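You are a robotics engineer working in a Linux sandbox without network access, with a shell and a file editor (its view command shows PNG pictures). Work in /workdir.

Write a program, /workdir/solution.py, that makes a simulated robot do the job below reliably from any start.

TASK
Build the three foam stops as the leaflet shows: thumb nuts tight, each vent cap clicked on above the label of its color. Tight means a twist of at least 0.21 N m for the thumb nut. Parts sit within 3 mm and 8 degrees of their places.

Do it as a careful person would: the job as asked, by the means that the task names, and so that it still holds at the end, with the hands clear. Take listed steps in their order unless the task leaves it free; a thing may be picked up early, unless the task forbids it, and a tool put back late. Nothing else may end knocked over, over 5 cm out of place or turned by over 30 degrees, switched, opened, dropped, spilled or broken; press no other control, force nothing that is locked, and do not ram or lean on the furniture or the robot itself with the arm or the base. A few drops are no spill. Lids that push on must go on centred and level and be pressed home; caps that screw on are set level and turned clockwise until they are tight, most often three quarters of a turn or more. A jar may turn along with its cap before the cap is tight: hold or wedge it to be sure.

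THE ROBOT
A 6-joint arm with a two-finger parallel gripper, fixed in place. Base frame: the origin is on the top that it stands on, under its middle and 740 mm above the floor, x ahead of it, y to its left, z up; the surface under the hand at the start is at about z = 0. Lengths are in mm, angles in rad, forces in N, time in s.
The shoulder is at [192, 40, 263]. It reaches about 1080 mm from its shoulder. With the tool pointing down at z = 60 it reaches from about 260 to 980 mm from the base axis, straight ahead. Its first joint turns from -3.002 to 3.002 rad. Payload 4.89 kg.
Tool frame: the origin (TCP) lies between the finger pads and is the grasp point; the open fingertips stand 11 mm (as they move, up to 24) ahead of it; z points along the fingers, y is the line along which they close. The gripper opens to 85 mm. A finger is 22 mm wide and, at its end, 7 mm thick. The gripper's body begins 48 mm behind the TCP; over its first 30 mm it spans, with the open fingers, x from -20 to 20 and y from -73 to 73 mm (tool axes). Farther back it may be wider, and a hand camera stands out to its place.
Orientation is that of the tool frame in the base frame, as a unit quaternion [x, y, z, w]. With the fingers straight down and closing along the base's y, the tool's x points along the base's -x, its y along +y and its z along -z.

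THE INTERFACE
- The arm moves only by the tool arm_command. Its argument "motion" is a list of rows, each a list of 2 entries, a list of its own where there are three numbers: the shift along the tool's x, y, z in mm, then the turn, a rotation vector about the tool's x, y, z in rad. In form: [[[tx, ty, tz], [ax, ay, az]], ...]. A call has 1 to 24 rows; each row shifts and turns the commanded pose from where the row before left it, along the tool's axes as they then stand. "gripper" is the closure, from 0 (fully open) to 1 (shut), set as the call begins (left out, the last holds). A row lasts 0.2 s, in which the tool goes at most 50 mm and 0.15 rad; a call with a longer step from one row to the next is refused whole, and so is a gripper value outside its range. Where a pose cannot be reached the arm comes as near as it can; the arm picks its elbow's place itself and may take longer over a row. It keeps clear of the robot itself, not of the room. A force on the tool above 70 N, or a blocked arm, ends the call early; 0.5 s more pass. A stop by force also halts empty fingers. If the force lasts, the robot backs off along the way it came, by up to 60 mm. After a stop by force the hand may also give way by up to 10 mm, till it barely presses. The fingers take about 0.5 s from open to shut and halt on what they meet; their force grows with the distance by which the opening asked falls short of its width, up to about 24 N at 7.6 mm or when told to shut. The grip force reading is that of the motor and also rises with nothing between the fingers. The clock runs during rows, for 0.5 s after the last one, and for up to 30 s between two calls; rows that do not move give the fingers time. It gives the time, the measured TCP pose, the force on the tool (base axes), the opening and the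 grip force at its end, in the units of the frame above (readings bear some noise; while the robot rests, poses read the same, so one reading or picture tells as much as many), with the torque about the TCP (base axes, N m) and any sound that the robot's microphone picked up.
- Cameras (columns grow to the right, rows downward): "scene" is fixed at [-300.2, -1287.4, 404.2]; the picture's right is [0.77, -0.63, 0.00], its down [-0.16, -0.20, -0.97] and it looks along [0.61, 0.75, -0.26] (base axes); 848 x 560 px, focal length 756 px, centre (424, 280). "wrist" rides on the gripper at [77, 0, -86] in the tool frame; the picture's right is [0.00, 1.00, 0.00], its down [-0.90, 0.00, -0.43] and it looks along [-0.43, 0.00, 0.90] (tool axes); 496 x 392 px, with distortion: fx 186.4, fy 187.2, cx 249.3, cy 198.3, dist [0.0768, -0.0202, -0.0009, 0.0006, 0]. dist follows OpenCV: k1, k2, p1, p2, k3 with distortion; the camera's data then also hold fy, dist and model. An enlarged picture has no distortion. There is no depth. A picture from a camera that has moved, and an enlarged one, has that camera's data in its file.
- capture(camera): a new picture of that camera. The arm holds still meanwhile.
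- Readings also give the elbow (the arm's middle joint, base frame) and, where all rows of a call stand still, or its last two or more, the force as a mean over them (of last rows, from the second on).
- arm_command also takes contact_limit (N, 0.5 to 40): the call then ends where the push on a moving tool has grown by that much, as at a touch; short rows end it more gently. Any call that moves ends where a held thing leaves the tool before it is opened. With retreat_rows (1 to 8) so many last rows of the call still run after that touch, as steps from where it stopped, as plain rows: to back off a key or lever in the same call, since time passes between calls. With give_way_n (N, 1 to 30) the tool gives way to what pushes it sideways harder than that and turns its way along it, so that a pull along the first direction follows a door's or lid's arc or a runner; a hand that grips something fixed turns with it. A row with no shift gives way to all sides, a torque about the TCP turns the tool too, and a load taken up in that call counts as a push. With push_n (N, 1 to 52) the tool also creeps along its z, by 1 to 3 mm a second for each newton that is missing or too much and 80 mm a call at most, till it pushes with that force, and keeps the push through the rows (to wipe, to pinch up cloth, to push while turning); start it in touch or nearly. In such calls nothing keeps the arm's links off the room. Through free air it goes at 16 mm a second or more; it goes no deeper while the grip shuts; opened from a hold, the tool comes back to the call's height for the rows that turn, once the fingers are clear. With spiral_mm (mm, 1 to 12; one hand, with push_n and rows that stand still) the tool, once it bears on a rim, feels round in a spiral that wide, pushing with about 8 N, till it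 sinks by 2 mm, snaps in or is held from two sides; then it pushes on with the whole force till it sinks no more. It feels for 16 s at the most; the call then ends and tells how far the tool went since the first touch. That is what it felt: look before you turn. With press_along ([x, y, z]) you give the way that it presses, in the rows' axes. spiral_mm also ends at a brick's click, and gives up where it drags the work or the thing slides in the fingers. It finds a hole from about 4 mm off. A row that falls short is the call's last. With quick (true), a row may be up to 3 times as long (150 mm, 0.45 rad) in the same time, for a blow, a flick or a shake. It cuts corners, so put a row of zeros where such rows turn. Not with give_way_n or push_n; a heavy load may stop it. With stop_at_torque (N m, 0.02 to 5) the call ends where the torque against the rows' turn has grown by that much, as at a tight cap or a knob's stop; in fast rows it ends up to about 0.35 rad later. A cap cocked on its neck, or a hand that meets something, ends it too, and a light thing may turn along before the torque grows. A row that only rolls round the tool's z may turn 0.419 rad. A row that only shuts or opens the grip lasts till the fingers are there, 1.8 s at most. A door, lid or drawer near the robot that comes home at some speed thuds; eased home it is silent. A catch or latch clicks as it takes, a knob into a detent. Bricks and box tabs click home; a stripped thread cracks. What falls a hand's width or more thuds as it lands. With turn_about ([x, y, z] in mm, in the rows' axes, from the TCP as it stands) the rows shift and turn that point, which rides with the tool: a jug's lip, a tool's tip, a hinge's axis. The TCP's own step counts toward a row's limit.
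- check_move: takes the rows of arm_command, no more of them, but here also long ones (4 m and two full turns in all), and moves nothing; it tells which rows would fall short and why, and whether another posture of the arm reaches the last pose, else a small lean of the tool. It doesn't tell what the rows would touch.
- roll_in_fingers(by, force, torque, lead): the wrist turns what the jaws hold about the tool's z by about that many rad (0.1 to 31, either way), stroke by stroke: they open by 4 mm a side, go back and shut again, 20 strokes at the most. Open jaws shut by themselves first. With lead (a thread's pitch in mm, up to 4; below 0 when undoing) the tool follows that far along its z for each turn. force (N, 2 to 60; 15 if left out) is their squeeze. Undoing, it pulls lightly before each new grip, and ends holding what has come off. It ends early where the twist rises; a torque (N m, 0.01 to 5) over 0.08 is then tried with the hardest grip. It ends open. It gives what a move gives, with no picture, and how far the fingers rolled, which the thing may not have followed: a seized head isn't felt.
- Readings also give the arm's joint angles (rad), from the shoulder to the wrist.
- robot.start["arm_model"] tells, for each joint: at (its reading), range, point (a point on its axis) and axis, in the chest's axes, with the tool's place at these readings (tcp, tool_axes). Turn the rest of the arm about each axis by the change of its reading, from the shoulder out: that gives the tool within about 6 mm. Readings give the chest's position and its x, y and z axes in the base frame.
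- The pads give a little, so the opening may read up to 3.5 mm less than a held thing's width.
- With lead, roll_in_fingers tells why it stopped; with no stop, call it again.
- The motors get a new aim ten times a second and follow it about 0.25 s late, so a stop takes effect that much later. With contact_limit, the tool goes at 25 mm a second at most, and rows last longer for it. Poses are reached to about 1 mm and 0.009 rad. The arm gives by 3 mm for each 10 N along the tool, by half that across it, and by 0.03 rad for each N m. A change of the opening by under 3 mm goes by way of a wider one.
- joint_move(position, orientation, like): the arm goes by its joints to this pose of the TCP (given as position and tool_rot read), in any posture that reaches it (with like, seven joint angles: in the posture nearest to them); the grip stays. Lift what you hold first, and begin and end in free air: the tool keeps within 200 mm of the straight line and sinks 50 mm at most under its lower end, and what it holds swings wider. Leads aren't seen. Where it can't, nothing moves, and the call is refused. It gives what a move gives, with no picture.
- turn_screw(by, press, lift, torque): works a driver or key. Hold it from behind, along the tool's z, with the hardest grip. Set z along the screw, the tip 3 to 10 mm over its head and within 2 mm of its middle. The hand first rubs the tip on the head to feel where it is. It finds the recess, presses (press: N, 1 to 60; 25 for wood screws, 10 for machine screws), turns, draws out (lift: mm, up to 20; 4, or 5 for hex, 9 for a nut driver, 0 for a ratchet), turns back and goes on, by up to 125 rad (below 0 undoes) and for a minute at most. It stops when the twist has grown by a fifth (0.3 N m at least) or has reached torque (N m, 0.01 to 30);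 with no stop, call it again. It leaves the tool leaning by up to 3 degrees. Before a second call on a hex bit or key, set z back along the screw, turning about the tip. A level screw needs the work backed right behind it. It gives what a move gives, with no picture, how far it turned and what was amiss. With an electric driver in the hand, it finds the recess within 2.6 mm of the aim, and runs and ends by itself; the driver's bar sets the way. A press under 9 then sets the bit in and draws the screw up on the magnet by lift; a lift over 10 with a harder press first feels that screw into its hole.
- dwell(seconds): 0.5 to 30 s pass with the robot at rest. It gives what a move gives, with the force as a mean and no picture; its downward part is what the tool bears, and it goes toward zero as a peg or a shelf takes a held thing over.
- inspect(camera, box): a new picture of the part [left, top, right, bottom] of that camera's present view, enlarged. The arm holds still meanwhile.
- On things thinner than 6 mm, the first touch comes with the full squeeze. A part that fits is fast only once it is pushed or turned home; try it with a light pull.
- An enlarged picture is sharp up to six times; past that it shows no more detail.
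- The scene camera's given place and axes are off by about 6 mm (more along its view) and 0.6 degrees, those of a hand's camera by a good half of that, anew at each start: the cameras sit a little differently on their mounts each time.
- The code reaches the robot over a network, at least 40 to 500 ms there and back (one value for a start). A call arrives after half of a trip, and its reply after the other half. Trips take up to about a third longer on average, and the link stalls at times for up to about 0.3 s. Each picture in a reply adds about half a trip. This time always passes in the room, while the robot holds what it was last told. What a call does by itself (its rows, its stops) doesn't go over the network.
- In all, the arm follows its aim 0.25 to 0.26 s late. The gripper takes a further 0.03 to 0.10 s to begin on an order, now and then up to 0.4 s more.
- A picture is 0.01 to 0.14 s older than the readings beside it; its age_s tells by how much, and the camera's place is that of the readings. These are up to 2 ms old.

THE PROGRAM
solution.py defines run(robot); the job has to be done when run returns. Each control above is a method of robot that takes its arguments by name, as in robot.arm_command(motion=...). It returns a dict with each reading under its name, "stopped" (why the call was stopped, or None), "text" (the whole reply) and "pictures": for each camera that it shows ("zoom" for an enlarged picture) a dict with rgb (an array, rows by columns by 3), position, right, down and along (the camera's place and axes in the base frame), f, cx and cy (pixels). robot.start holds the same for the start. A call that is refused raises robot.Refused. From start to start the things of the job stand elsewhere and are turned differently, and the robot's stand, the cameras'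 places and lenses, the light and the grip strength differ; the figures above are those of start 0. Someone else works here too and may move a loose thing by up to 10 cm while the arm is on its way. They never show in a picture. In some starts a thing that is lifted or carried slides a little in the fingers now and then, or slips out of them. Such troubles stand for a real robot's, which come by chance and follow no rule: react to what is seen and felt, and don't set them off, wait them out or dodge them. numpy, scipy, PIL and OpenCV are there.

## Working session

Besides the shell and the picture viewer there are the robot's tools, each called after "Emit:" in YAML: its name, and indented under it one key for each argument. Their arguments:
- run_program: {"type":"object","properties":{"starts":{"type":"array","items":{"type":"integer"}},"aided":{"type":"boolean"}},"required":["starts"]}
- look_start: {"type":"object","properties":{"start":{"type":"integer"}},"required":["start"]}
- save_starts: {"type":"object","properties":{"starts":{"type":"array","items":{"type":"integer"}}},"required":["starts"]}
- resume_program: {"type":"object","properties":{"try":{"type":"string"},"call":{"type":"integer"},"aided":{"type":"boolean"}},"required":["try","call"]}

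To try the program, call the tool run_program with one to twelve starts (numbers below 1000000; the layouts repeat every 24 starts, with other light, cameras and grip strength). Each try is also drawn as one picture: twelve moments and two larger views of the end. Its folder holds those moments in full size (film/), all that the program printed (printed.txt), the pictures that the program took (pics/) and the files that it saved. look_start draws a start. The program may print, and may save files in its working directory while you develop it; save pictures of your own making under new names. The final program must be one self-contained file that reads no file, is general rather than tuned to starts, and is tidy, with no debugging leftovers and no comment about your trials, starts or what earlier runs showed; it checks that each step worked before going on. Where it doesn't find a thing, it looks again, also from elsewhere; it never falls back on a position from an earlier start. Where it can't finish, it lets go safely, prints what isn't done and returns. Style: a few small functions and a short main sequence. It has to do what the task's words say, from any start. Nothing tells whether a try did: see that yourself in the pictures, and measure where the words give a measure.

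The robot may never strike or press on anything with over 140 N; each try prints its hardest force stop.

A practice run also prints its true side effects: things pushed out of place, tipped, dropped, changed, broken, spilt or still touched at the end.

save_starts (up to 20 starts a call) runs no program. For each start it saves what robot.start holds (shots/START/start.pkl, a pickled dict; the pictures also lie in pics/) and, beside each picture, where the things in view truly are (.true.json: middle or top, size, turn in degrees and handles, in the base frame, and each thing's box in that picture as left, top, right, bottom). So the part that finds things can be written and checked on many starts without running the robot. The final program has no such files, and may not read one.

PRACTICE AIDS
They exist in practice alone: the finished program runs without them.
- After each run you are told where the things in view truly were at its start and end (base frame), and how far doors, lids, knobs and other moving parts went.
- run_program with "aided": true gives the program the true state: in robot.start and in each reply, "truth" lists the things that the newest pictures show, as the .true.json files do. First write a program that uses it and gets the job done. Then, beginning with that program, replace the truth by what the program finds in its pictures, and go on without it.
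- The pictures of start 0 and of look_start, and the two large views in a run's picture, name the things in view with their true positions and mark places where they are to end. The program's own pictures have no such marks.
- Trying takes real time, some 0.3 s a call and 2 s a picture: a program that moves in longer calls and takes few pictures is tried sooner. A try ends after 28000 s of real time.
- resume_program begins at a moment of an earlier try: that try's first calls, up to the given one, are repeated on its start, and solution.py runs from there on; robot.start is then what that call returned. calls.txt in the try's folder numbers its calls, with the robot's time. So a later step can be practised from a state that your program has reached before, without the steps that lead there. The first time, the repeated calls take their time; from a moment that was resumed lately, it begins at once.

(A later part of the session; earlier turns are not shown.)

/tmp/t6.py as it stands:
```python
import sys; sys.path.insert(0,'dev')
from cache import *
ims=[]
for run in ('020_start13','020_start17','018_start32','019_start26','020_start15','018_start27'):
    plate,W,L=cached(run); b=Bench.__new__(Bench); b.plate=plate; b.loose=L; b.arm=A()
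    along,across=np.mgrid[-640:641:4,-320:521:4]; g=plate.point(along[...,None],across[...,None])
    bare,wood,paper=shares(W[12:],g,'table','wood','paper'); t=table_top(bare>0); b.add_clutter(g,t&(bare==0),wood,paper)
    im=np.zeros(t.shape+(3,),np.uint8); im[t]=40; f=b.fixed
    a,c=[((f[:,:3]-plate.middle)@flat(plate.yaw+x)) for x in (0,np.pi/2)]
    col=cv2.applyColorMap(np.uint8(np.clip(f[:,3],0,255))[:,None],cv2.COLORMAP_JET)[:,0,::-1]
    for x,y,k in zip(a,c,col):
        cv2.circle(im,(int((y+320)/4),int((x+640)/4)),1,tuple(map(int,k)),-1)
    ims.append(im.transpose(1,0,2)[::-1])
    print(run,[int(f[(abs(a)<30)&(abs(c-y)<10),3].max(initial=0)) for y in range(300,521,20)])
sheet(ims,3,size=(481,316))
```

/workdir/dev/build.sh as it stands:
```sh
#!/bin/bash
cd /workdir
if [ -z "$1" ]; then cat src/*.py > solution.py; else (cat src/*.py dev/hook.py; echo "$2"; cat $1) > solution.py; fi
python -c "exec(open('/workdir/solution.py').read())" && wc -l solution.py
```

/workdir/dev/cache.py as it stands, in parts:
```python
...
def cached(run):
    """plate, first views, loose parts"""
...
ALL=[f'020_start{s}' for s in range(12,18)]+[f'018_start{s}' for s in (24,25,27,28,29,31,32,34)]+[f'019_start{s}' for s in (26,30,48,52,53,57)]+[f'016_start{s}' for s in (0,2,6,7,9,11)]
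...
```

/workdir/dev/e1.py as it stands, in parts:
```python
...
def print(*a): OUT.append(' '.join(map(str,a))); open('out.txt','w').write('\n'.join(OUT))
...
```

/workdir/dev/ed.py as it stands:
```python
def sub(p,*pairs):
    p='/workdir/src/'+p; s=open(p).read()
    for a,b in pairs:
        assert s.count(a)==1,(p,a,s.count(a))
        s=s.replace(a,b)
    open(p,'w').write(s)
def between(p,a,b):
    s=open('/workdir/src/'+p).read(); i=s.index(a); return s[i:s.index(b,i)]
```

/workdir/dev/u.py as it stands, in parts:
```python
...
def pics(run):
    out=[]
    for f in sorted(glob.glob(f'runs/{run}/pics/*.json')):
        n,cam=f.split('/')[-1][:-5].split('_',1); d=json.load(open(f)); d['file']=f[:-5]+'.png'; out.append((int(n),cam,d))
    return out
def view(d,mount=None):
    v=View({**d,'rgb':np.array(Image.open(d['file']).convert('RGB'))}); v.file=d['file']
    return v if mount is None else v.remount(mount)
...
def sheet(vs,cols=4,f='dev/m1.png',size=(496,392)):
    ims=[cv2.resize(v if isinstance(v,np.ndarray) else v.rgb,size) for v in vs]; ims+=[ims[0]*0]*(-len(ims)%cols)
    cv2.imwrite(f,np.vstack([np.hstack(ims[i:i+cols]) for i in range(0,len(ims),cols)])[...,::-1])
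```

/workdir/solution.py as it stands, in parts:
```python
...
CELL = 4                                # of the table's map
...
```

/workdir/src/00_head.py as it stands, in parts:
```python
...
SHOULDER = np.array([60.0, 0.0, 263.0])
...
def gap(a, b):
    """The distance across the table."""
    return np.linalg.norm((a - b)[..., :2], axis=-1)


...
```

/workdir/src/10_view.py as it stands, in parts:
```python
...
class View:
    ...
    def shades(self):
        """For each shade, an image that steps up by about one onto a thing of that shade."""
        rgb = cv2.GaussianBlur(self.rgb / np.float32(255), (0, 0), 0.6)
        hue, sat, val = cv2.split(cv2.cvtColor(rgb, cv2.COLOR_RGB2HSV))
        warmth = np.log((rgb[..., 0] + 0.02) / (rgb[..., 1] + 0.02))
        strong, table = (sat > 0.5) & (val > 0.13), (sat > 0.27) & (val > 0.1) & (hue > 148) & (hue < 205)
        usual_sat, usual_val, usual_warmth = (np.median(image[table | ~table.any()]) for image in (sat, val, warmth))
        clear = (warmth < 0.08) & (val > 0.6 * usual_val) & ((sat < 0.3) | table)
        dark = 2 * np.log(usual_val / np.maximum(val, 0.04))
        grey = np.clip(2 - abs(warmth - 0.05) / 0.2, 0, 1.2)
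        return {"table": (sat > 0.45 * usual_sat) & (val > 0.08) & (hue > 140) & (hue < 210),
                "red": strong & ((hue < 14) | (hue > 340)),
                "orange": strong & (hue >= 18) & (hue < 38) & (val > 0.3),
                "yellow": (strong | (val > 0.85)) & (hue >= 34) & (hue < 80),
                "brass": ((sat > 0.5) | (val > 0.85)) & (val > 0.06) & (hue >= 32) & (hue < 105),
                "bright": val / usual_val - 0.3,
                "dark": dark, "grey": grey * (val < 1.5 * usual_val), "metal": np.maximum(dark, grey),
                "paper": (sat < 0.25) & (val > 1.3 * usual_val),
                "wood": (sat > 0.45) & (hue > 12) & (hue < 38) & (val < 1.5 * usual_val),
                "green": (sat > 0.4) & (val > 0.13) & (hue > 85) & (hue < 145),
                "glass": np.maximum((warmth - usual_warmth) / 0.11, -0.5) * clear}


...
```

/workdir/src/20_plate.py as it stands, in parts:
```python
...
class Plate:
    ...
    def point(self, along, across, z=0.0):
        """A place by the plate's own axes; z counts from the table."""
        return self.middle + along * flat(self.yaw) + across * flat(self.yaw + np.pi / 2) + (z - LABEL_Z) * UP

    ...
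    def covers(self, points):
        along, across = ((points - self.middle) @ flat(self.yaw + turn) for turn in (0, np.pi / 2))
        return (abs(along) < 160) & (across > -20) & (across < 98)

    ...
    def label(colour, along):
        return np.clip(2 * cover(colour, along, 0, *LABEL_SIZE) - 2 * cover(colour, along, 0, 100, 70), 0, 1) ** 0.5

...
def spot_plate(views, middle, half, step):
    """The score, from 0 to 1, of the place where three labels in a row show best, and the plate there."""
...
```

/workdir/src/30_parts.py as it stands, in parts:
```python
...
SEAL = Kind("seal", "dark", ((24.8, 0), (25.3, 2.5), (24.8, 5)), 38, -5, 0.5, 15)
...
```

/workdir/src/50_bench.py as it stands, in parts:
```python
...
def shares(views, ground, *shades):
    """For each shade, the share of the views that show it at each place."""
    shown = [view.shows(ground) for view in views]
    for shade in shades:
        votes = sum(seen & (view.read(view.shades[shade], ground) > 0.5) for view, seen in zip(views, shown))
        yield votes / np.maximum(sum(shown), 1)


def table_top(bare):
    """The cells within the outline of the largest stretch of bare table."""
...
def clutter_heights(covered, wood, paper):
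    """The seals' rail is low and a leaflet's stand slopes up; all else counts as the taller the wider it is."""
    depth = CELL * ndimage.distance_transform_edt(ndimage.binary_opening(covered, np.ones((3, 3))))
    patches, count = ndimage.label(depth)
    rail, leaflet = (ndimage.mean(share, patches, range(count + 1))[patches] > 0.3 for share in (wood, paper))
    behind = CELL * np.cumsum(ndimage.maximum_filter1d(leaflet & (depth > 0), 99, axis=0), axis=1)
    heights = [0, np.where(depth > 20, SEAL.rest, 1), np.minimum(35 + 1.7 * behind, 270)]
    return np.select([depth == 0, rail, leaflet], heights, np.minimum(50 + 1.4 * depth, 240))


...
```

View /workdir/dev/m1.png

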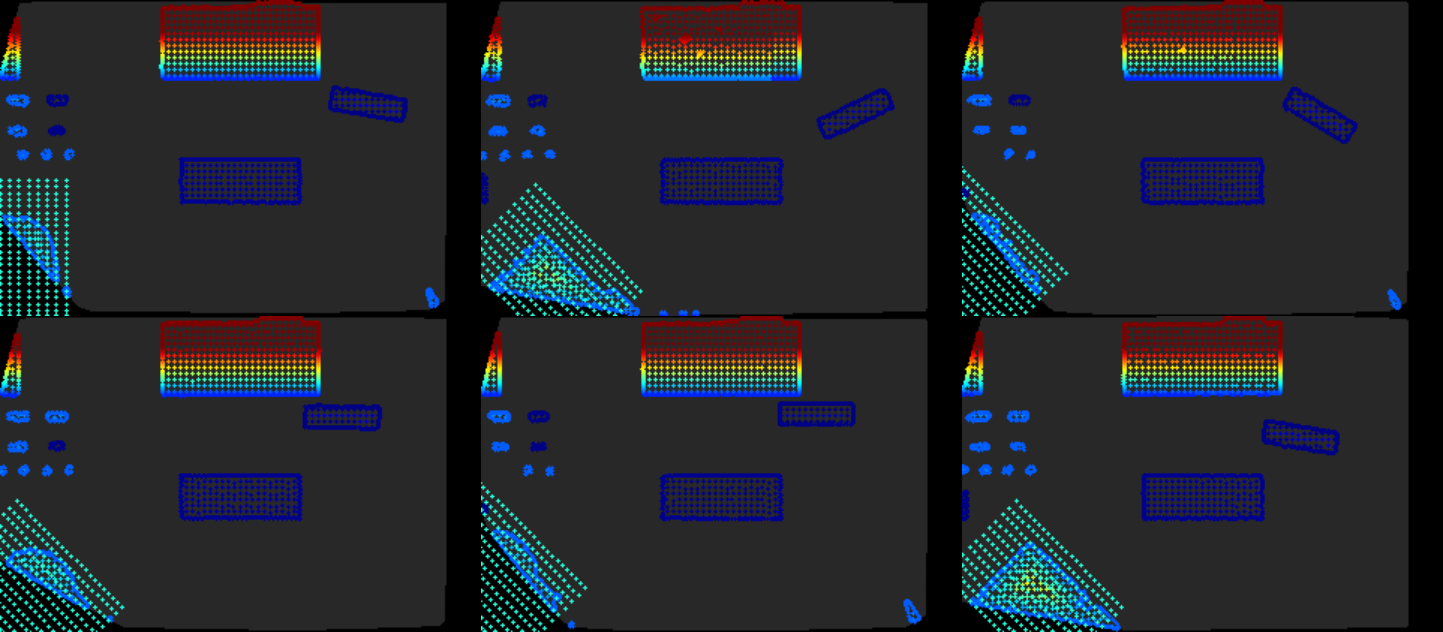

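```bash
cd /workdir && sed -i 's/(hue < 38) & (val < 1.5 \* usual_val)/(hue < 38) \& (val < 1.15 * usual_val)/' src/10_view.py && grep -n '"wood"' src/10_view.py && cat > /tmp/t7.py <<'E'
import sys; sys.path.insert(0,'dev')
from cache import *
for run in ALL[int(sys.argv[1]):20:2]:
    if not os.path.exists(f'dev/cache/{run}.pkl'): continue
    plate,W,L=cached(run)
    along,across=np.mgrid[-640:641:4,-320:521:4]; g=plate.point(along[...,None],across[...,None])
    bare,wood,paper=shares(W,g,'table','wood','paper'); c=table_top(bare>0)&(bare==0)&~plate.covers(g)
    for p in L: c&=(gap(g,p.middle)>p.extent+14)|(p.kind==SEAL)
    P,n=ndimage.label(ndimage.binary_opening(c,np.ones((3,3)))); m=ndimage.mean(wood,P,range(1,n+1))
    print(run[9:],[(int(along[P==i+1].mean()),round(float(x),2)) for i,x in enumerate(m) if x>0.1],end='; ',flush=True)
E
export OMP_NUM_THREADS=1 OPENBLAS_NUM_THREADS=1
(python /tmp/t7.py 0 > /tmp/p0.txt 2>&1 &  python /tmp/t7.py 1 > /tmp/p1.txt 2>&1; wait); cat /tmp/p0.txt /tmp/p1.txt
```

```text
62:                "wood": (sat > 0.45) & (hue > 12) & (hue < 38) & (val < 1.15 * usual_val),
12 [(-591, 0.15), (-491, 0.42), (241, 0.82)]; 14 [(-634, 0.62), (-591, 0.15), (249, 0.8)]; 16 [(-634, 0.88), (-594, 0.19), (-430, 0.22), (-490, 0.41), (302, 0.86)]; 24 [(-634, 0.82), (-489, 0.15), (-495, 0.34), (376, 0.67)]; 27 [(-634, 0.78), (-636, 0.92), (-594, 0.13), (-491, 0.12), (-491, 0.23), (261, 0.69)]; 29 [(-632, 0.64), (-591, 0.24), (-514, 0.14), (-488, 0.43), (278, 0.87)]; 32 [(-632, 0.6), (-489, 0.18), (-491, 0.29), (313, 0.78)]; 26 [(-592, 0.15), (-489, 0.12), (-492, 0.43), (271, 0.82)]; 13 [(-592, 0.13), (-491, 0.49), (340, 0.85)]; 15 [(-632, 0.54), (-489, 0.12), (-492, 0.28), (253, 0.81)]; 17 [(-634, 0.88), (-634, 0.92), (-489, 0.17), (-494, 0.32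), (357, 0.74)]; 25 [(-634, 0.93), (-594, 0.12), (-491, 0.63), (320, 0.81)]; 28 [(-632, 0.58), (-591, 0.17), (-490, 0.42), (274, 0.8)]; 31 [(-634, 0.94), (-489, 0.2), (-492, 0.35), (206, 0.73)]; 34 [(-634, 0.8), (-493, 0.45), (317, 0.81)]; 30 [(-634, 0.88), (-360, 0.12), (-487, 0.1), (-498, 0.48), (189, 0.78)]; 52 [(-632, 0.58), (-489, 0.11), (-491, 0.62), (273, 0.88)]; 57 [(-634, 0.78), (-587, 0.13), (-489, 0.47), (320, 0.8)]; 
```

```bash
cd /workdir && sed -i 's/(hue < 38) & (val < 1.15 \* usual_val)/(hue < 38) \& (val < 1.5 * usual_val)/' src/10_view.py && python - <<'E'
import sys; sys.path.insert(0,'dev')
from ed import *
sub('50_bench.py',("""    behind = CELL""","""    rail &= np.isin(patches, patches[depth > 20])
    behind = CELL"""))
E
sed -n 22,31p src/50_bench.py; python /tmp/t6.py >/dev/null; dev/build.sh; awk 'length>120' solution.py | wc -l
```

```text
def clutter_heights(covered, wood, paper):
    """The seals' rail is low and a leaflet's stand slopes up; all else counts as the taller the wider it is."""
    depth = CELL * ndimage.distance_transform_edt(ndimage.binary_opening(covered, np.ones((3, 3))))
    patches, count = ndimage.label(depth)
    rail, leaflet = (ndimage.mean(share, patches, range(count + 1))[patches] > 0.3 for share in (wood, paper))
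    rail &= np.isin(patches, patches[depth > 20])
    behind = CELL * np.cumsum(ndimage.maximum_filter1d(leaflet & (depth > 0), 99, axis=0), axis=1)
    heights = [0, np.where(depth > 20, SEAL.rest, 1), np.minimum(35 + 1.7 * behind, 270)]
    return np.select([depth == 0, rail, leaflet], heights, np.minimum(50 + 1.4 * depth, 240))

1318 solution.py
0
```

View /workdir/dev/m1.png

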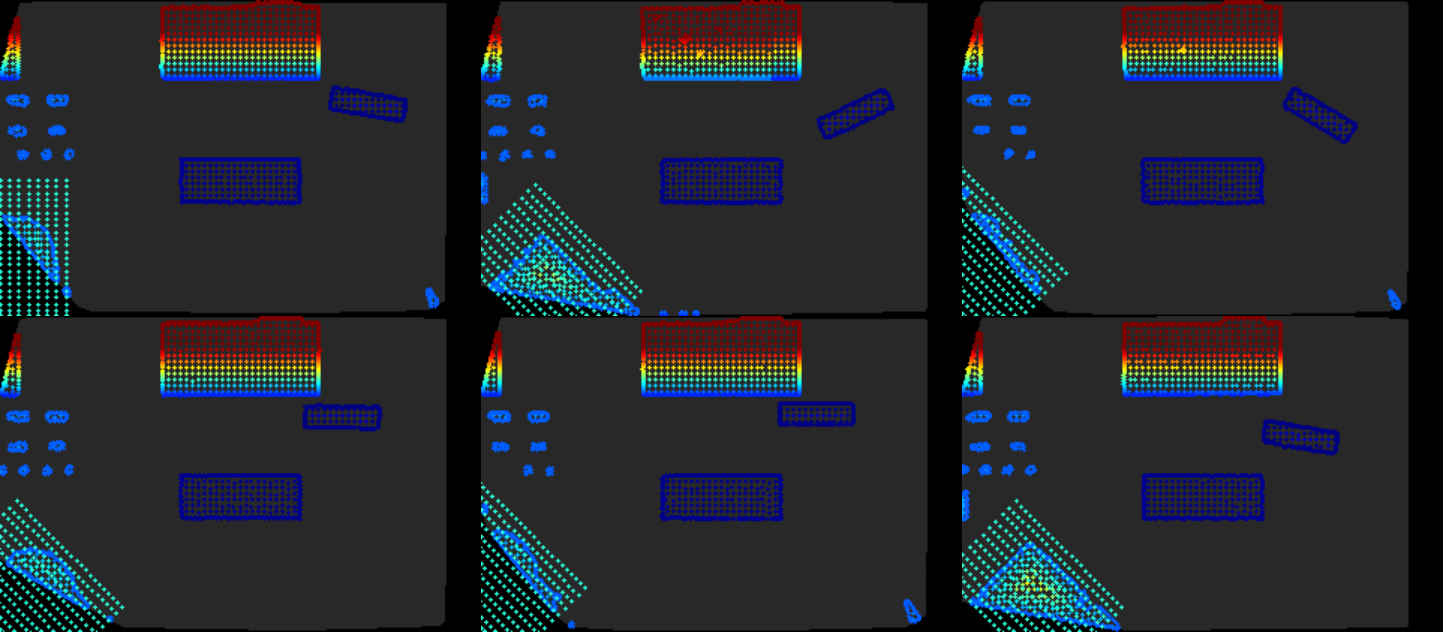

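```bash
cd /workdir && cp solution.py dev/clean_v2.py
```

```text
(no output)
```

Emit:
run_program:
  starts: [18,19,20,21,22,23,37]
  aided: false

```text
start 18: the program ran to its end; ended at 928 s after 524 calls; force stops 0; side effects: none; picture: runs/021_start18/film.png
truly, at the start (base frame, mm): chamber seal middle [792.0, -266.0, 18.0], turned -26.0 degrees; float middle [396.0, 172.0, 18.0], turned -20.0 degrees; sight tube middle [753.0, -91.0, 40.0], turned -135.0 degrees; chamber head middle [416.0, -262.0, 11.0], turned -55.0 degrees; chamber seal middle [855.0, -296.0, 18.0], turned -26.0 degrees; float middle [569.0, 227.0, 18.0], turned 143.0 degrees; sight tube middle [610.0, 8.0, 40.0], turned -86.0 degrees; chamber head middle [670.0, -508.0, 11.0], turned 4.0 degrees; chamber seal middle [918.0, -327.0, 18.0], turned -26.0 degrees; float middle [395.0, -349.0, 18.0], turned 19.0 degrees; sight tube middle [345.0, -129.0, 40.0], turned -15.0 degrees; chamber head middle [817.0, -450.0, 11.0], turned -155.0 degrees; thumb nut middle [488.0, -429.0, 7.0], turned -139.0 degrees; orange vent cap middle [390.0, -180.0, 10.0], turned -160.0 degrees; thumb nut middle [704.0, -170.0, 7.0], turned -104.0 degrees; green vent cap middle [531.0, -26.0, 10.0], turned -27.0 degrees
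truly, at the end (base frame, mm): chamber seal middle [501.0, -139.0, 40.0], turned 56.0 degrees; float middle [500.0, -140.0, 68.0], turned -6.0 degrees; sight tube middle [639.0, -278.0, 83.0], turned -159.0 degrees; chamber head middle [501.0, -140.0, 126.0], turned -40.0 degrees; chamber seal middle [639.0, -278.0, 40.0], turned -161.0 degrees; float middle [570.0, -209.0, 68.0], turned 129.0 degrees; sight tube middle [569.0, -209.0, 83.0], turned -109.0 degrees; chamber head middle [569.0, -209.0, 126.0], turned 19.0 degrees; chamber seal middle [569.0, -209.0, 40.0], turned 162.0 degrees; float middle [639.0, -278.0, 68.0], turned 41.0 degrees; sight tube middle [500.0, -139.0, 83.0], turned 0.0 degrees; chamber head middle [639.0, -278.0, 126.0], turned -155.0 degrees; thumb nut middle [639.0, -278.0, 143.0], turned -150.0 degrees; orange vent cap middle [500.0, -139.0, 166.0], turned -146.0 degrees; thumb nut middle [569.0, -209.0, 143.0], turned -145.0 degrees; green vent cap middle [569.0, -209.0, 166.0], turned -43.0 degrees
The three foam stops are built.

start 19: the program ran to its end; ended at 1451 s after 568 calls; force stops 0; side effects: none; picture: runs/021_start19/film.png
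truly, at the start (base frame, mm): chamber seal middle [894.0, -251.0, 18.0], turned -41.0 degrees; float middle [479.0, 95.0, 18.0], turned -146.0 degrees; sight tube middle [423.0, 156.0, 40.0], turned -70.0 degrees; chamber head middle [584.0, -544.0, 11.0], turned -43.0 degrees; chamber seal middle [946.0, -297.0, 18.0], turned -41.0 degrees; float middle [598.0, 61.0, 18.0], turned 144.0 degrees; sight tube middle [648.0, -81.0, 40.0], turned -62.0 degrees; chamber head middle [755.0, -219.0, 11.0], turned 18.0 degrees; chamber seal middle [999.0, -343.0, 18.0], turned -41.0 degrees; float middle [516.0, 5.0, 18.0], turned 153.0 degrees; sight tube middle [316.0, -64.0, 40.0], turned 17.0 degrees; chamber head middle [1056.0, -127.0, 11.0], turned -82.0 degrees; thumb nut middle [749.0, -402.0, 7.0], turned 140.0 degrees; orange vent cap middle [453.0, -355.0, 10.0], turned 38.0 degrees; thumb nut middle [717.0, -336.0, 7.0], turned 128.0 degrees; green vent cap middle [594.0, -18.0, 10.0], turned -119.0 degrees
truly, at the end (base frame, mm): chamber seal middle [500.0, -140.0, 41.0], turned -124.0 degrees; float middle [501.0, -140.0, 68.0], turned -120.0 degrees; sight tube middle [500.0, -140.0, 83.0], turned -108.0 degrees; chamber head middle [569.0, -209.0, 126.0], turned -21.0 degrees; chamber seal middle [570.0, -209.0, 41.0], turned -124.0 degrees; float middle [639.0, -278.0, 68.0], turned 166.0 degrees; sight tube middle [638.0, -278.0, 83.0], turned -77.0 degrees; chamber head middle [500.0, -140.0, 126.0], turned 10.0 degrees; chamber seal middle [638.0, -279.0, 41.0], turned 109.0 degrees; float middle [569.0, -209.0, 68.0], turned -169.0 degrees; sight tube middle [568.0, -209.0, 83.0], turned 25.0 degrees; chamber head middle [1056.0, -127.0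, 11.0], turned -82.0 degrees; thumb nut middle [749.0, -402.0, 7.0], turned 140.0 degrees; orange vent cap middle [453.0, -355.0, 10.0], turned 38.0 degrees; thumb nut middle [717.0, -336.0, 7.0], turned 128.0 degrees; green vent cap middle [594.0, -18.0, 10.0], turned -119.0 degrees
head, foam stop 3: none was found
head, foam stop 3: none was found
head, foam stop 3: the fingers missed it
head, foam stop 3: none was found
head, foam stop 3: none was found
head, foam stop 3: none was found
head, foam stop 3: none was found
head, foam stop 3: none was found
head, foam stop 3: none was found
head, foam stop 3: none was found
Stopped: a head could not be put on. Not done: head on foam stop 3, thumb nut on foam stop 1, thumb nut on foam stop 2, thumb nut on foam stop 3, orange vent cap on foam stop 1, green vent cap on foam stop 2, red vent cap on foam stop 3.

start 20: the program ran to its end; ended at 1898 s after 888 calls; force stops 0; side effects: none; picture: runs/021_start20/film.png
truly, at the start (base frame, mm): chamber seal middle [301.0, -739.0, 18.0], turned -97.0 degrees; float middle [240.0, -269.0, 18.0], turned -86.0 degrees; sight tube middle [388.0, -302.0, 40.0], turned 87.0 degrees; chamber head middle [87.0, -452.0, 11.0], turned 95.0 degrees; chamber seal middle [292.0, -808.0, 18.0], turned -97.0 degrees; float middle [413.0, -476.0, 18.0], turned 166.0 degrees; sight tube middle [29.0, -342.0, 40.0], turned 145.0 degrees; chamber head middle [327.0, -551.0, 11.0], turned 4.0 degrees; chamber seal middle [283.0, -878.0, 18.0], turned -97.0 degrees; float middle [440.0, -143.0, 18.0], turned 146.0 degrees; sight tube middle [426.0, -219.0, 40.0], turned 126.0 degrees; chamber head middle [-42.0, -665.0, 11.0], turned 68.0 degrees; thumb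 nut middle [147.0, -884.0, 7.0], turned 125.0 degrees; orange vent cap middle [165.0, -197.0, 10.0], turned 114.0 degrees; thumb nut middle [38.0, -621.0, 7.0], turned 32.0 degrees; green vent cap middle [334.0, -340.0, 10.0], turned 177.0 degrees
truly, at the end (base frame, mm): chamber seal middle [205.0, -402.0, 40.0], turned -8.0 degrees; float middle [204.0, -501.0, 68.0], turned -41.0 degrees; sight tube middle [205.0, -500.0, 83.0], turned 57.0 degrees; chamber head middle [205.0, -402.0, 126.0], turned 110.0 degrees; chamber seal middle [205.0, -501.0, 40.0], turned 23.0 degrees; float middle [204.0, -598.0, 68.0], turned -179.0 degrees; sight tube middle [204.0, -598.0, 83.0], turned 114.0 degrees; chamber head middle [205.0, -501.0, 126.0], turned -12.0 degrees; chamber seal middle [205.0, -598.0, 40.0], turned 143.0 degrees; float middle [206.0, -402.0, 68.0], turned 90.0 degrees; sight tube middle [205.0, -402.0, 83.0], turned 89.0 degrees; chamber head middle [205.0, -599.0, 126.0], turned 91.0 degrees; thumb nut middle [205.0, -598.0, 143.0], turned 93.0 degrees; orange vent cap middle [165.0, -197.0, 10.0], turned 114.0 degrees; thumb nut middle [205.0, -402.0, 143.0], turned 14.0 degrees; thumb nut middle [205.0, -500.0, 143.0], turned 162.0 degrees
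float, foam stop 1: it is not where it was
orange vent cap, foam stop 1: a pose was out of reach
orange vent cap, foam stop 1: a pose was out of reach
orange vent cap, foam stop 1: a pose was out of reach
orange vent cap, foam stop 1: a pose was out of reach
orange vent cap, foam stop 1: a pose was out of reach
orange vent cap, foam stop 1: a pose was out of reach
orange vent cap, foam stop 1: a pose was out of reach
orange vent cap, foam stop 1: a pose was out of reach
orange vent cap, foam stop 1: a pose was out of reach
orange vent cap, foam stop 1: a pose was out of reach
Stopped: a orange vent cap could not be put on. Not done: orange vent cap on foam stop 1, green vent cap on foam stop 2, red vent cap on foam stop 3.

start 21: the program ran to its end; ended at 1618 s after 789 calls; force stops 0; side effects: none; picture: runs/021_start21/film.png
truly, at the start (base frame, mm): chamber seal middle [806.0, 393.0, 18.0], turned -4.0 degrees; float middle [571.0, 2.0, 18.0], turned -112.0 degrees; sight tube middle [578.0, 313.0, 40.0], turned -163.0 degrees; chamber head middle [842.0, 150.0, 11.0], turned 20.0 degrees; chamber seal middle [876.0, 387.0, 18.0], turned -4.0 degrees; float middle [519.0, 374.0, 18.0], turned -78.0 degrees; sight tube middle [471.0, 300.0, 40.0], turned 14.0 degrees; chamber head middle [895.0, 480.0, 11.0], turned -89.0 degrees; chamber seal middle [946.0, 382.0, 18.0], turned -4.0 degrees; float middle [405.0, 233.0, 18.0], turned 4.0 degrees; sight tube middle [315.0, 98.0, 40.0], turned -179.0 degrees; chamber head middle [926.0, 237.0, 11.0], turned -107.0 degrees; thumb nut middle [763.0, 88.0, 7.0], turned 77.0 degrees; orange vent cap middle [181.0, 213.0, 10.0], turned -178.0 degrees; thumb nut middle [747.0, 309.0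, 7.0], turned -174.0 degrees; green vent cap middle [403.0, 358.0, 10.0], turned -147.0 degrees
truly, at the end (base frame, mm): chamber seal middle [502.0, 206.0, 40.0], turned 108.0 degrees; float middle [699.0, 205.0, 68.0], turned -90.0 degrees; sight tube middle [699.0, 205.0, 83.0], turned -170.0 degrees; chamber head middle [502.0, 206.0, 126.0], turned 28.0 degrees; chamber seal middle [600.0, 205.0, 40.0], turned -70.0 degrees; float middle [600.0, 205.0, 68.0], turned -71.0 degrees; sight tube middle [601.0, 205.0, 83.0], turned -3.0 degrees; chamber head middle [699.0, 205.0, 126.0], turned 172.0 degrees; chamber seal middle [698.0, 206.0, 40.0], turned 132.0 degrees; float middle [503.0, 205.0, 68.0], turned 105.0 degrees; sight tube middle [502.0, 206.0, 83.0], turned -164.0 degrees; chamber head middle [600.0, 205.0, 126.0], turned -107.0 degrees; thumb nut middle [698.0, 205.0, 143.0], turned 50.0 degrees; orange vent cap middle [502.0, 205.0, 166.0], turned 175.0 degrees; thumb nut middle [600.0, 205.0, 143.0], turned 81.0 degrees; green vent cap middle [600.0, 205.0, 166.0], turned -170.0 degrees
float, foam stop 1: it is not where it was
head, foam stop 3: stopped in row 10: the held thing left the tool
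thumb nut, foam stop 2: stopped in row 11: the held thing left the tool
The three foam stops are built.

start 22: the program ran to its end; ended at 46 s after 21 calls; force stops 0; side effects: none; picture: runs/021_start22/film.png
truly, at the start (base frame, mm): chamber seal middle [382.0, -817.0, 18.0], turned -87.0 degrees; float middle [354.0, -565.0, 18.0], turned -112.0 degrees; sight tube middle [287.0, -302.0, 40.0], turned -107.0 degrees; chamber head middle [189.0, -924.0, 11.0], turned 158.0 degrees; chamber seal middle [386.0, -887.0, 18.0], turned -87.0 degrees; float middle [115.0, -407.0, 18.0], turned -45.0 degrees; sight tube middle [228.0, -212.0, 40.0], turned 3.0 degrees; chamber head middle [423.0, -514.0, 11.0], turned 117.0 degrees; chamber seal middle [389.0, -957.0, 18.0], turned -87.0 degrees; float middle [447.0, -441.0, 18.0], turned 166.0 degrees; sight tube middle [435.0, -267.0, 40.0], turned -170.0 degrees; chamber head middle [292.0, -783.0, 11.0], turned 131.0 degrees; thumb nut middle [390.0, -664.0, 7.0], turned -57.0 degrees; orange vent cap middle [455.0, -720.0, 10.0], turned -164.0 degrees; thumb nut middle [108.0, -531.0, 7.0], turned -34.0 degrees; green vent cap middle [58.0, -434.0, 10.0], turned -92.0 degrees
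truly, at the end (base frame, mm): chamber seal middle [382.0, -817.0, 18.0], turned -87.0 degrees; float middle [354.0, -565.0, 18.0], turned -112.0 degrees; sight tube middle [287.0, -302.0, 40.0], turned -107.0 degrees; chamber head middle [189.0, -924.0, 11.0], turned 158.0 degrees; chamber seal middle [386.0, -887.0, 18.0], turned -87.0 degrees; float middle [115.0, -407.0, 18.0], turned -45.0 degrees; sight tube middle [228.0, -212.0, 40.0], turned 3.0 degrees; chamber head middle [423.0, -514.0, 11.0], turned 117.0 degrees; chamber seal middle [389.0, -957.0, 18.0], turned -87.0 degrees; float middle [447.0, -441.0, 18.0], turned 166.0 degrees; sight tube middle [435.0, -267.0, 40.0], turned -170.0 degrees; chamber head middle [292.0, -783.0, 11.0], turned 131.0 degrees; thumb nut middle [390.0, -664.0, 7.0], turned -57.0 degrees; orange vent cap middle [455.0, -720.0, 10.0], turned -164.0 degrees; thumb nut middle [108.0, -531.0, 7.0], turned -34.0 degrees; green vent cap middle [58.0, -434.0, 10.0], turned -92.0 degrees
Stopped: the plate with its three labels was not found. Not done: all.

start 23: the program ran to its end; ended at 1140 s after 625 calls; force stops 0; side effects: none; picture: runs/021_start23/film.png
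truly, at the start (base frame, mm): chamber seal middle [810.0, -235.0, 18.0], turned -43.0 degrees; float middle [673.0, -54.0, 18.0], turned 25.0 degrees; sight tube middle [283.0, -176.0, 40.0], turned 45.0 degrees; chamber head middle [454.0, -398.0, 11.0], turned -85.0 degrees; chamber seal middle [861.0, -283.0, 18.0], turned -43.0 degrees; float middle [565.0, 141.0, 18.0], turned 86.0 degrees; sight tube middle [739.0, -132.0, 40.0], turned 93.0 degrees; chamber head middle [816.0, -448.0, 11.0], turned 160.0 degrees; chamber seal middle [912.0, -331.0, 18.0], turned -43.0 degrees; float middle [372.0, -168.0, 18.0], turned 37.0 degrees; sight tube middle [578.0, -69.0, 40.0], turned 179.0 degrees; chamber head middle [589.0, -392.0, 11.0], turned -144.0 degrees; thumb nut middle [703.0, -530.0, 7.0], turned 35.0 degrees; orange vent cap middle [537.0, -2.0, 10.0], turned 19.0 degrees; thumb nut middle [685.0, -186.0, 7.0], turned -17.0 degrees; green vent cap middle [508.0, -331.0, 10.0], turned 56.0 degrees
truly, at the end (base frame, mm): chamber seal middle [500.0, -139.0, 40.0], turned 39.0 degrees; float middle [638.0, -277.0, 68.0], turned 9.0 degrees; sight tube middle [500.0, -140.0, 83.0], turned 74.0 degrees; chamber head middle [499.0, -139.0, 126.0], turned -63.0 degrees; chamber seal middle [569.0, -208.0, 40.0], turned -119.0 degrees; float middle [500.0, -140.0, 68.0], turned -20.0 degrees; sight tube middle [639.0, -278.0, 83.0], turned 78.0 degrees; chamber head middle [638.0, -278.0, 126.0], turned 160.0 degrees; chamber seal middle [638.0, -278.0, 40.0], turned 166.0 degrees; float middle [569.0, -209.0, 68.0], turned 112.0 degrees; sight tube middle [569.0, -209.0, 83.0], turned 164.0 degrees; chamber head middle [570.0, -209.0, 126.0],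 turned -121.0 degrees; thumb nut middle [569.0, -208.0, 143.0], turned 1.0 degrees; orange vent cap middle [500.0, -139.0, 166.0], turned -4.0 degrees; thumb nut middle [500.0, -139.0, 143.0], turned -21.0 degrees; green vent cap middle [569.0, -208.0, 166.0], turned 71.0 degrees
seal, foam stop 3: it hung above its seat
thumb nut, foam stop 2: the fingers missed it
The three foam stops are built.

start 37: the program ran to its end; ended at 1148 s after 670 calls; force stops 0; side effects: none; picture: runs/021_start37/film.png
truly, at the start (base frame, mm): chamber seal middle [870.0, 413.0, 18.0], turned -10.0 degrees; float middle [464.0, 316.0, 18.0], turned 100.0 degrees; sight tube middle [501.0, 381.0, 40.0], turned -19.0 degrees; chamber head middle [630.0, 373.0, 11.0], turned -43.0 degrees; chamber seal middle [939.0, 401.0, 18.0], turned -10.0 degrees; float middle [331.0, 361.0, 18.0], turned 176.0 degrees; sight tube middle [395.0, 348.0, 40.0], turned -83.0 degrees; chamber head middle [866.0, 308.0, 11.0], turned 82.0 degrees; chamber seal middle [1008.0, 389.0, 18.0], turned -10.0 degrees; float middle [181.0, 514.0, 18.0], turned -42.0 degrees; sight tube middle [246.0, 127.0, 40.0], turned 87.0 degrees; chamber head middle [866.0, 581.0, 11.0], turned 10.0 degrees; thumb nut middle [755.0, 86.0, 7.0], turned -156.0 degrees; orange vent cap middle [401.0, 170.0, 10.0], turned -171.0 degrees; thumb nut middle [617.0, 112.0, 7.0], turned -8.0 degrees; green vent cap middle [572.0, 288.0, 10.0], turned -16.0 degrees
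truly, at the end (base frame, mm): chamber seal middle [600.0, 205.0, 40.0], turned -100.0 degrees; float middle [698.0, 205.0, 68.0], turned 80.0 degrees; sight tube middle [698.0, 206.0, 83.0], turned -41.0 degrees; chamber head middle [502.0, 205.0, 126.0], turned -58.0 degrees; chamber seal middle [502.0, 205.0, 40.0], turned -100.0 degrees; float middle [599.0, 205.0, 68.0], turned 139.0 degrees; sight tube middle [502.0, 204.0, 83.0], turned -105.0 degrees; chamber head middle [599.0, 205.0, 126.0], turned 75.0 degrees; chamber seal middle [698.0, 205.0, 40.0], turned 139.0 degrees; float middle [501.0, 204.0, 68.0], turned -35.0 degrees; sight tube middle [599.0, 205.0, 83.0], turned 95.0 degrees; chamber head middle [698.0, 206.0, 126.0], turned 111.0 degrees; thumb nut middle [698.0, 205.0, 143.0], turned -171.0 degrees; orange vent cap middle [502.0, 205.0, 166.0], turned -171.0 degrees; thumb nut middle [502.0, 205.0, 143.0], turned -124.0 degrees; green vent cap middle [600.0, 205.0, 166.0], turned -74.0 degrees
head, foam stop 3: a pose was out of reach
The three foam stops are built.
```

```bash
cd /workdir; python - <<'E'
import sys; sys.path.insert(0,'dev')
from u import *
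P=pics('021_start22'); print([(n,c) for n,c,d in P])
V=[view(d) for n,c,d in P]
s,p=spot_plate(V[:2],SHOULDER,1000,7); print(s,p)
s2,p2=spot_plate([V[2]],p.middle,260,2); print(s2,p2)
def paint(v):
    im=v.rgb//3
    for k,c in (('table',(0,90,140)),('red',(255,0,0)),('orange',(255,160,0)),('green',(0,255,0))): im[v.shades[k]]=c
    return im
sheet([V[0],V[1],V[2],paint(V[0]),paint(V[1]),paint(V[2])],3)
E
```

```text
[(0, 'scene'), (0, 'wrist'), (3, 'wrist'), (6, 'wrist'), (7, 'scene'), (9, 'wrist'), (10, 'wrist'), (12, 'scene'), (14, 'wrist'), (17, 'wrist'), (18, 'scene'), (20, 'wrist'), (23, 'wrist'), (24, 'scene'), (26, 'wrist')]
0.82598233 Plate(middle=array([ 231.2, -546.5,    4.3]), yaw=np.float64(4.703662334124719), colours=('orange', 'green', 'red'))
0.38393265 Plate(middle=array([ 127.4, -593.6,    4.3]), yaw=np.float64(5.515240436302081), colours=('green', 'orange', 'red'))
```

View /workdir/dev/m1.png

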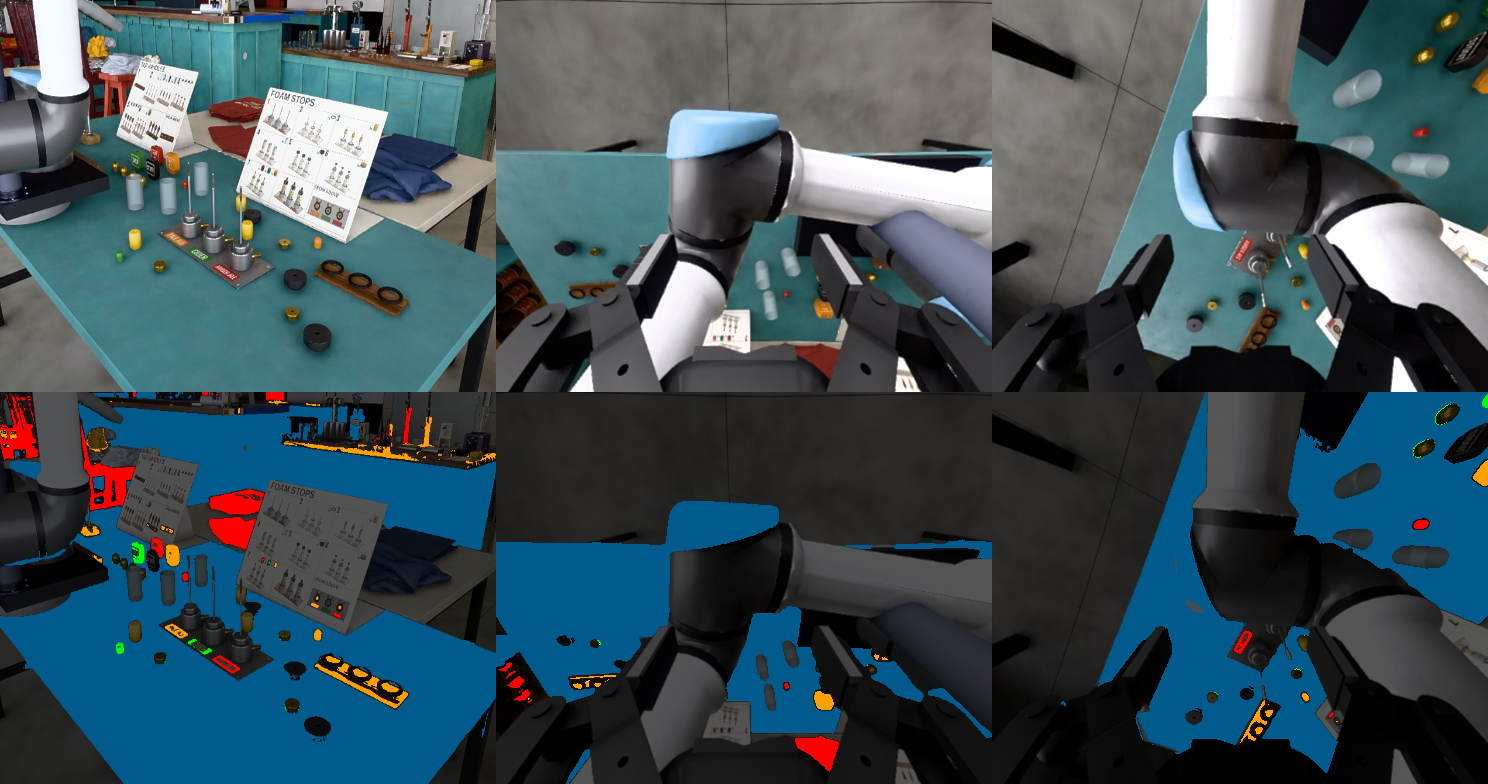

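Emit:
save_starts:
  starts: [12,13,14,15,16,17,18,19,20,21,22,23,46,48,70,94,44,43,72,96]

```text
shots/12: start.pkl, pics/000_scene.true.json, pics/000_wrist.true.json
shots/13: start.pkl, pics/000_scene.true.json, pics/000_wrist.true.json
shots/14: start.pkl, pics/000_scene.true.json, pics/000_wrist.true.json
shots/15: start.pkl, pics/000_scene.true.json, pics/000_wrist.true.json
shots/16: start.pkl, pics/000_scene.true.json, pics/000_wrist.true.json
shots/17: start.pkl, pics/000_scene.true.json, pics/000_wrist.true.json
shots/18: start.pkl, pics/000_scene.true.json, pics/000_wrist.true.json
shots/19: start.pkl, pics/000_scene.true.json, pics/000_wrist.true.json
shots/20: start.pkl, pics/000_scene.true.json, pics/000_wrist.true.json
shots/21: start.pkl, pics/000_scene.true.json, pics/000_wrist.true.json
shots/22: start.pkl, pics/000_scene.true.json, pics/000_wrist.true.json
shots/23: start.pkl, pics/000_scene.true.json, pics/000_wrist.true.json
shots/46: start.pkl, pics/000_scene.true.json, pics/000_wrist.true.json
shots/48: start.pkl, pics/000_scene.true.json, pics/000_wrist.true.json
shots/70: start.pkl, pics/000_scene.true.json, pics/000_wrist.true.json
shots/94: start.pkl, pics/000_scene.true.json, pics/000_wrist.true.json
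shots/44: start.pkl, pics/000_scene.true.json, pics/000_wrist.true.json
shots/43: start.pkl, pics/000_scene.true.json, pics/000_wrist.true.json
shots/72: start.pkl, pics/000_scene.true.json, pics/000_wrist.true.json
shots/96: start.pkl, pics/000_scene.true.json, pics/000_wrist.true.json
```

View /workdir/runs/021_start22/film.png

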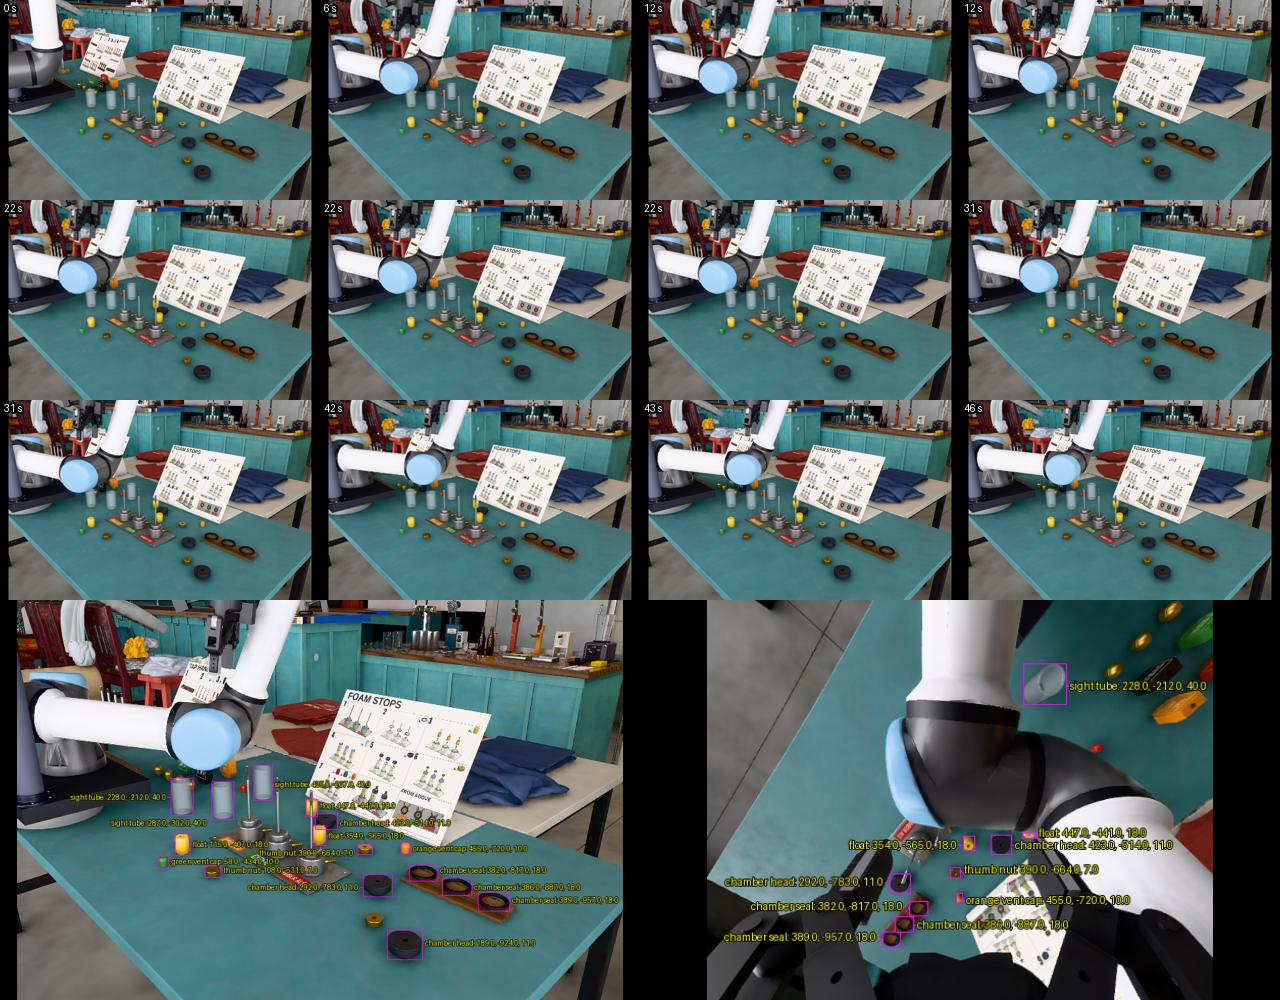

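```bash
cd /workdir && python - <<'E'
import pickle,glob,numpy as np
np.set_printoptions(precision=2,suppress=True,linewidth=200)
S=sorted(int(f.split('/')[1]) for f in glob.glob('shots/*/start.pkl'))
for s in S:
    d=pickle.load(open(f'shots/{s}/start.pkl','rb'))
    print(s,np.round(d['position']).astype(int),np.array(d['tool_rot']),np.array(d['joint angles']),np.round(d['elbow']).astype(int))
d=pickle.load(open('shots/22/start.pkl','rb')); print(d['arm_model'])
E
```

```text
0 [ 302 -336  388] [0. 1. 0. 0.] [-1.28 -0.23  0.    1.92  1.69  1.57 -1.28] [ 38  96 679]
1 [ 276 -550  368] [0. 1. 0. 0.] [-1.43  0.21  0.    1.54  1.75  1.57 -1.43] [ 78 -87 678]
2 [ 424 -321  350] [0. 1. 0. 0.] [-1.   -0.03  0.    1.85  1.82  1.57 -1.  ] [ 57  16 686]
3 [ 479 -224  400] [-0.  1. -0.  0.] [-0.78 -0.08  0.    1.76  1.69  1.57 -0.78] [ 41  29 687]
4 [ 371 -393  407] [0. 1. 0. 0.] [-1.17 -0.02  0.    1.69  1.67  1.57 -1.17] [ 64   9 687]
5 [ 540 -274  349] [0. 1. 0. 0.] [-0.76  0.13  0.    1.68  1.81  1.57 -0.76] [106 -34 686]
6 [503 135 414] [0. 1. 0. 0.] [ 0.   -0.11  0.    1.76  1.65  1.57  0.  ] [ 11   6 685]
7 [ 432 -179  394] [ 0.  1. -0.  0.] [-0.78 -0.24  0.    1.91  1.68  1.57 -0.78] [ -6  74 678]
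8 [ 450 -432  394] [0. 1. 0. 0.] [-1.07  0.18  0.    1.5   1.69  1.57 -1.07] [105 -66 680]
9 [ 323 -474  394] [0. 1. 0. 0.] [-1.31  0.09  0.    1.61  1.7   1.57 -1.31] [ 76 -34 690]
10 [482 346 347] [0. 1. 0. 0.] [0.44 0.12 0.   1.7  1.82 1.57 0.44] [101  25 686]
11 [ 466 -119  331] [0. 1. 0. 0.] [-0.61 -0.18  0.    2.03  1.85  1.57 -0.61] [  2  48 680]
12 [ 398 -225  318] [0. 1. 0. 0.] [-0.93 -0.21  0.    2.09  1.88  1.57 -0.93] [ 11  77 678]
13 [314 485 352] [0. 1. 0. 0.] [0.84 0.12 0.   1.69 1.8  1.57 0.84] [ 87  43 687]
14 [485 -70 366] [0. 1. 0. 0.] [-0.48 -0.18  0.    1.94  1.76  1.57 -0.48] [ -4  41 683]
15 [ 407 -204  377] [ 0.  1. -0. -0.] [-0.87 -0.26  0.    1.97  1.71  1.57 -0.87] [ -6  89 674]
16 [ 394 -192  400] [ 0.  1. -0. -0.] [-0.87 -0.31  0.    1.95  1.64  1.57 -0.87] [-17 104 668]
17 [ 326 -327  334] [-0.  1. -0.  0.] [-1.21 -0.18  0.    2.03  1.84  1.57 -1.21] [ 38  76 682]
18 [541 253 404] [0. 1. 0. 0.] [0.23 0.09 0.   1.59 1.68 1.57 0.23] [ 93  16 688]
19 [ 221 -532  349] [0. 1. 0. 0.] [-1.52  0.14  0.    1.67  1.81  1.57 -1.52] [ 70 -57 686]
20 [ 336 -455  323] [0. 1. 0. 0.] [-1.28  0.1   0.    1.78  1.89  1.57 -1.28] [ 79 -39 688]
21 [ 603 -110  402] [0. 1. 0. 0.] [-0.44  0.11  0.    1.56  1.68  1.57 -0.44] [107 -15 687]
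22 [-141 -361  424] [0. 1. 0. 0.] [ 1.39 -1.53  0.    1.36 -0.17  1.57  1.4 ] [ -21 -418  278]
23 [ 326 -469  415] [0. 1. 0. 0.] [-1.31  0.07  0.    1.57  1.65  1.57 -1.31] [ 72 -28 686]
43 [ 499 -105  413] [0. 1. 0. 0.] [-0.54 -0.14  0.    1.78  1.65  1.57 -0.54] [ 14  38 683]
44 [ 220 -423  337] [0. 1. 0. 0.] [-1.51 -0.11  0.    1.95  1.85  1.57 -1.51] [ 62  46 685]
46 [ 276 -367  369] [0. 1. 0. 0.] [-1.36 -0.19  0.    1.94  1.75  1.57 -1.36] [ 47  80 680]
48 [ 486 -357  366] [0. 1. 0. 0.] [-0.94  0.13  0.    1.64  1.77  1.57 -0.94] [ 99 -42 686]
70 [  16 -560  361] [0. 1. 0. 0.] [-1.89  0.15  0.    1.63  1.78  1.57 -1.89] [ 47 -60 683]
72 [ 507 -366  401] [0. 1. 0. 0.] [-0.92  0.17  0.    1.5   1.67  1.57 -0.92] [108 -54 685]
94 [ 457 -389  397] [0. 1. 0. 0.] [-1.02  0.12  0.    1.57  1.69  1.57 -1.02] [ 91 -39 686]
96 [ 226 -534  415] [0. 1. 0. 0.] [-1.51  0.12  0.    1.52  1.64  1.57 -1.51] [ 71 -50 686]
{'at': [1.39347, -1.53222, 0.0, 1.36118, -0.17087, 1.5708, 1.39365], 'range': [[-2.96706, 2.96706], [-1.65806, 1.95477], [0.0, 0.0], [0.03491, 2.86234], [-1.15192, 4.76475], [-2.96706, 2.96706], [-3.05433, 3.05433]], 'point': [[60.0, 0.0, 0.0], [-75.8, 24.3, 0.0], [-75.8, 24.3, 0.0], [-21.8, -416.8, 16.4], [-33.6, -482.4, 402.7], [-158.6, -460.0, 402.7], [-140.9, -361.6, 302.7]], 'axis': [[0.0, 0.0, 1.0], [-0.9843, 0.1764, 0.0], [0.0, 0.0, 0.0], [-0.9843, 0.1764, 0.0], [0.9843, -0.1764, 0.0], [-0.1764, -0.9843, -0.0001], [0.0, 0.0001, -1.0]], 'slides': [False, False, False, False, False, False, False], 'tcp': [-140.9, -361.6, 160.7], 'tool_axes': [[-1.0, 0.0002, 0.0], [0.0002, 1.0, 0.0001], [0.0, 0.0001, -1.0]]}
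```

```bash
cd /workdir && python - <<'E'
import cv2,numpy as np
a=cv2.imread('shots/22/pics/000_scene.png'); b=cv2.imread('shots/22/pics/000_wrist.png'); c=cv2.imread('shots/70/pics/000_scene.png')
cv2.imwrite('dev/m1.png',np.hstack([a[:392,:300],b,c[:392,:450]]))
E
```

```text
(no output)
```

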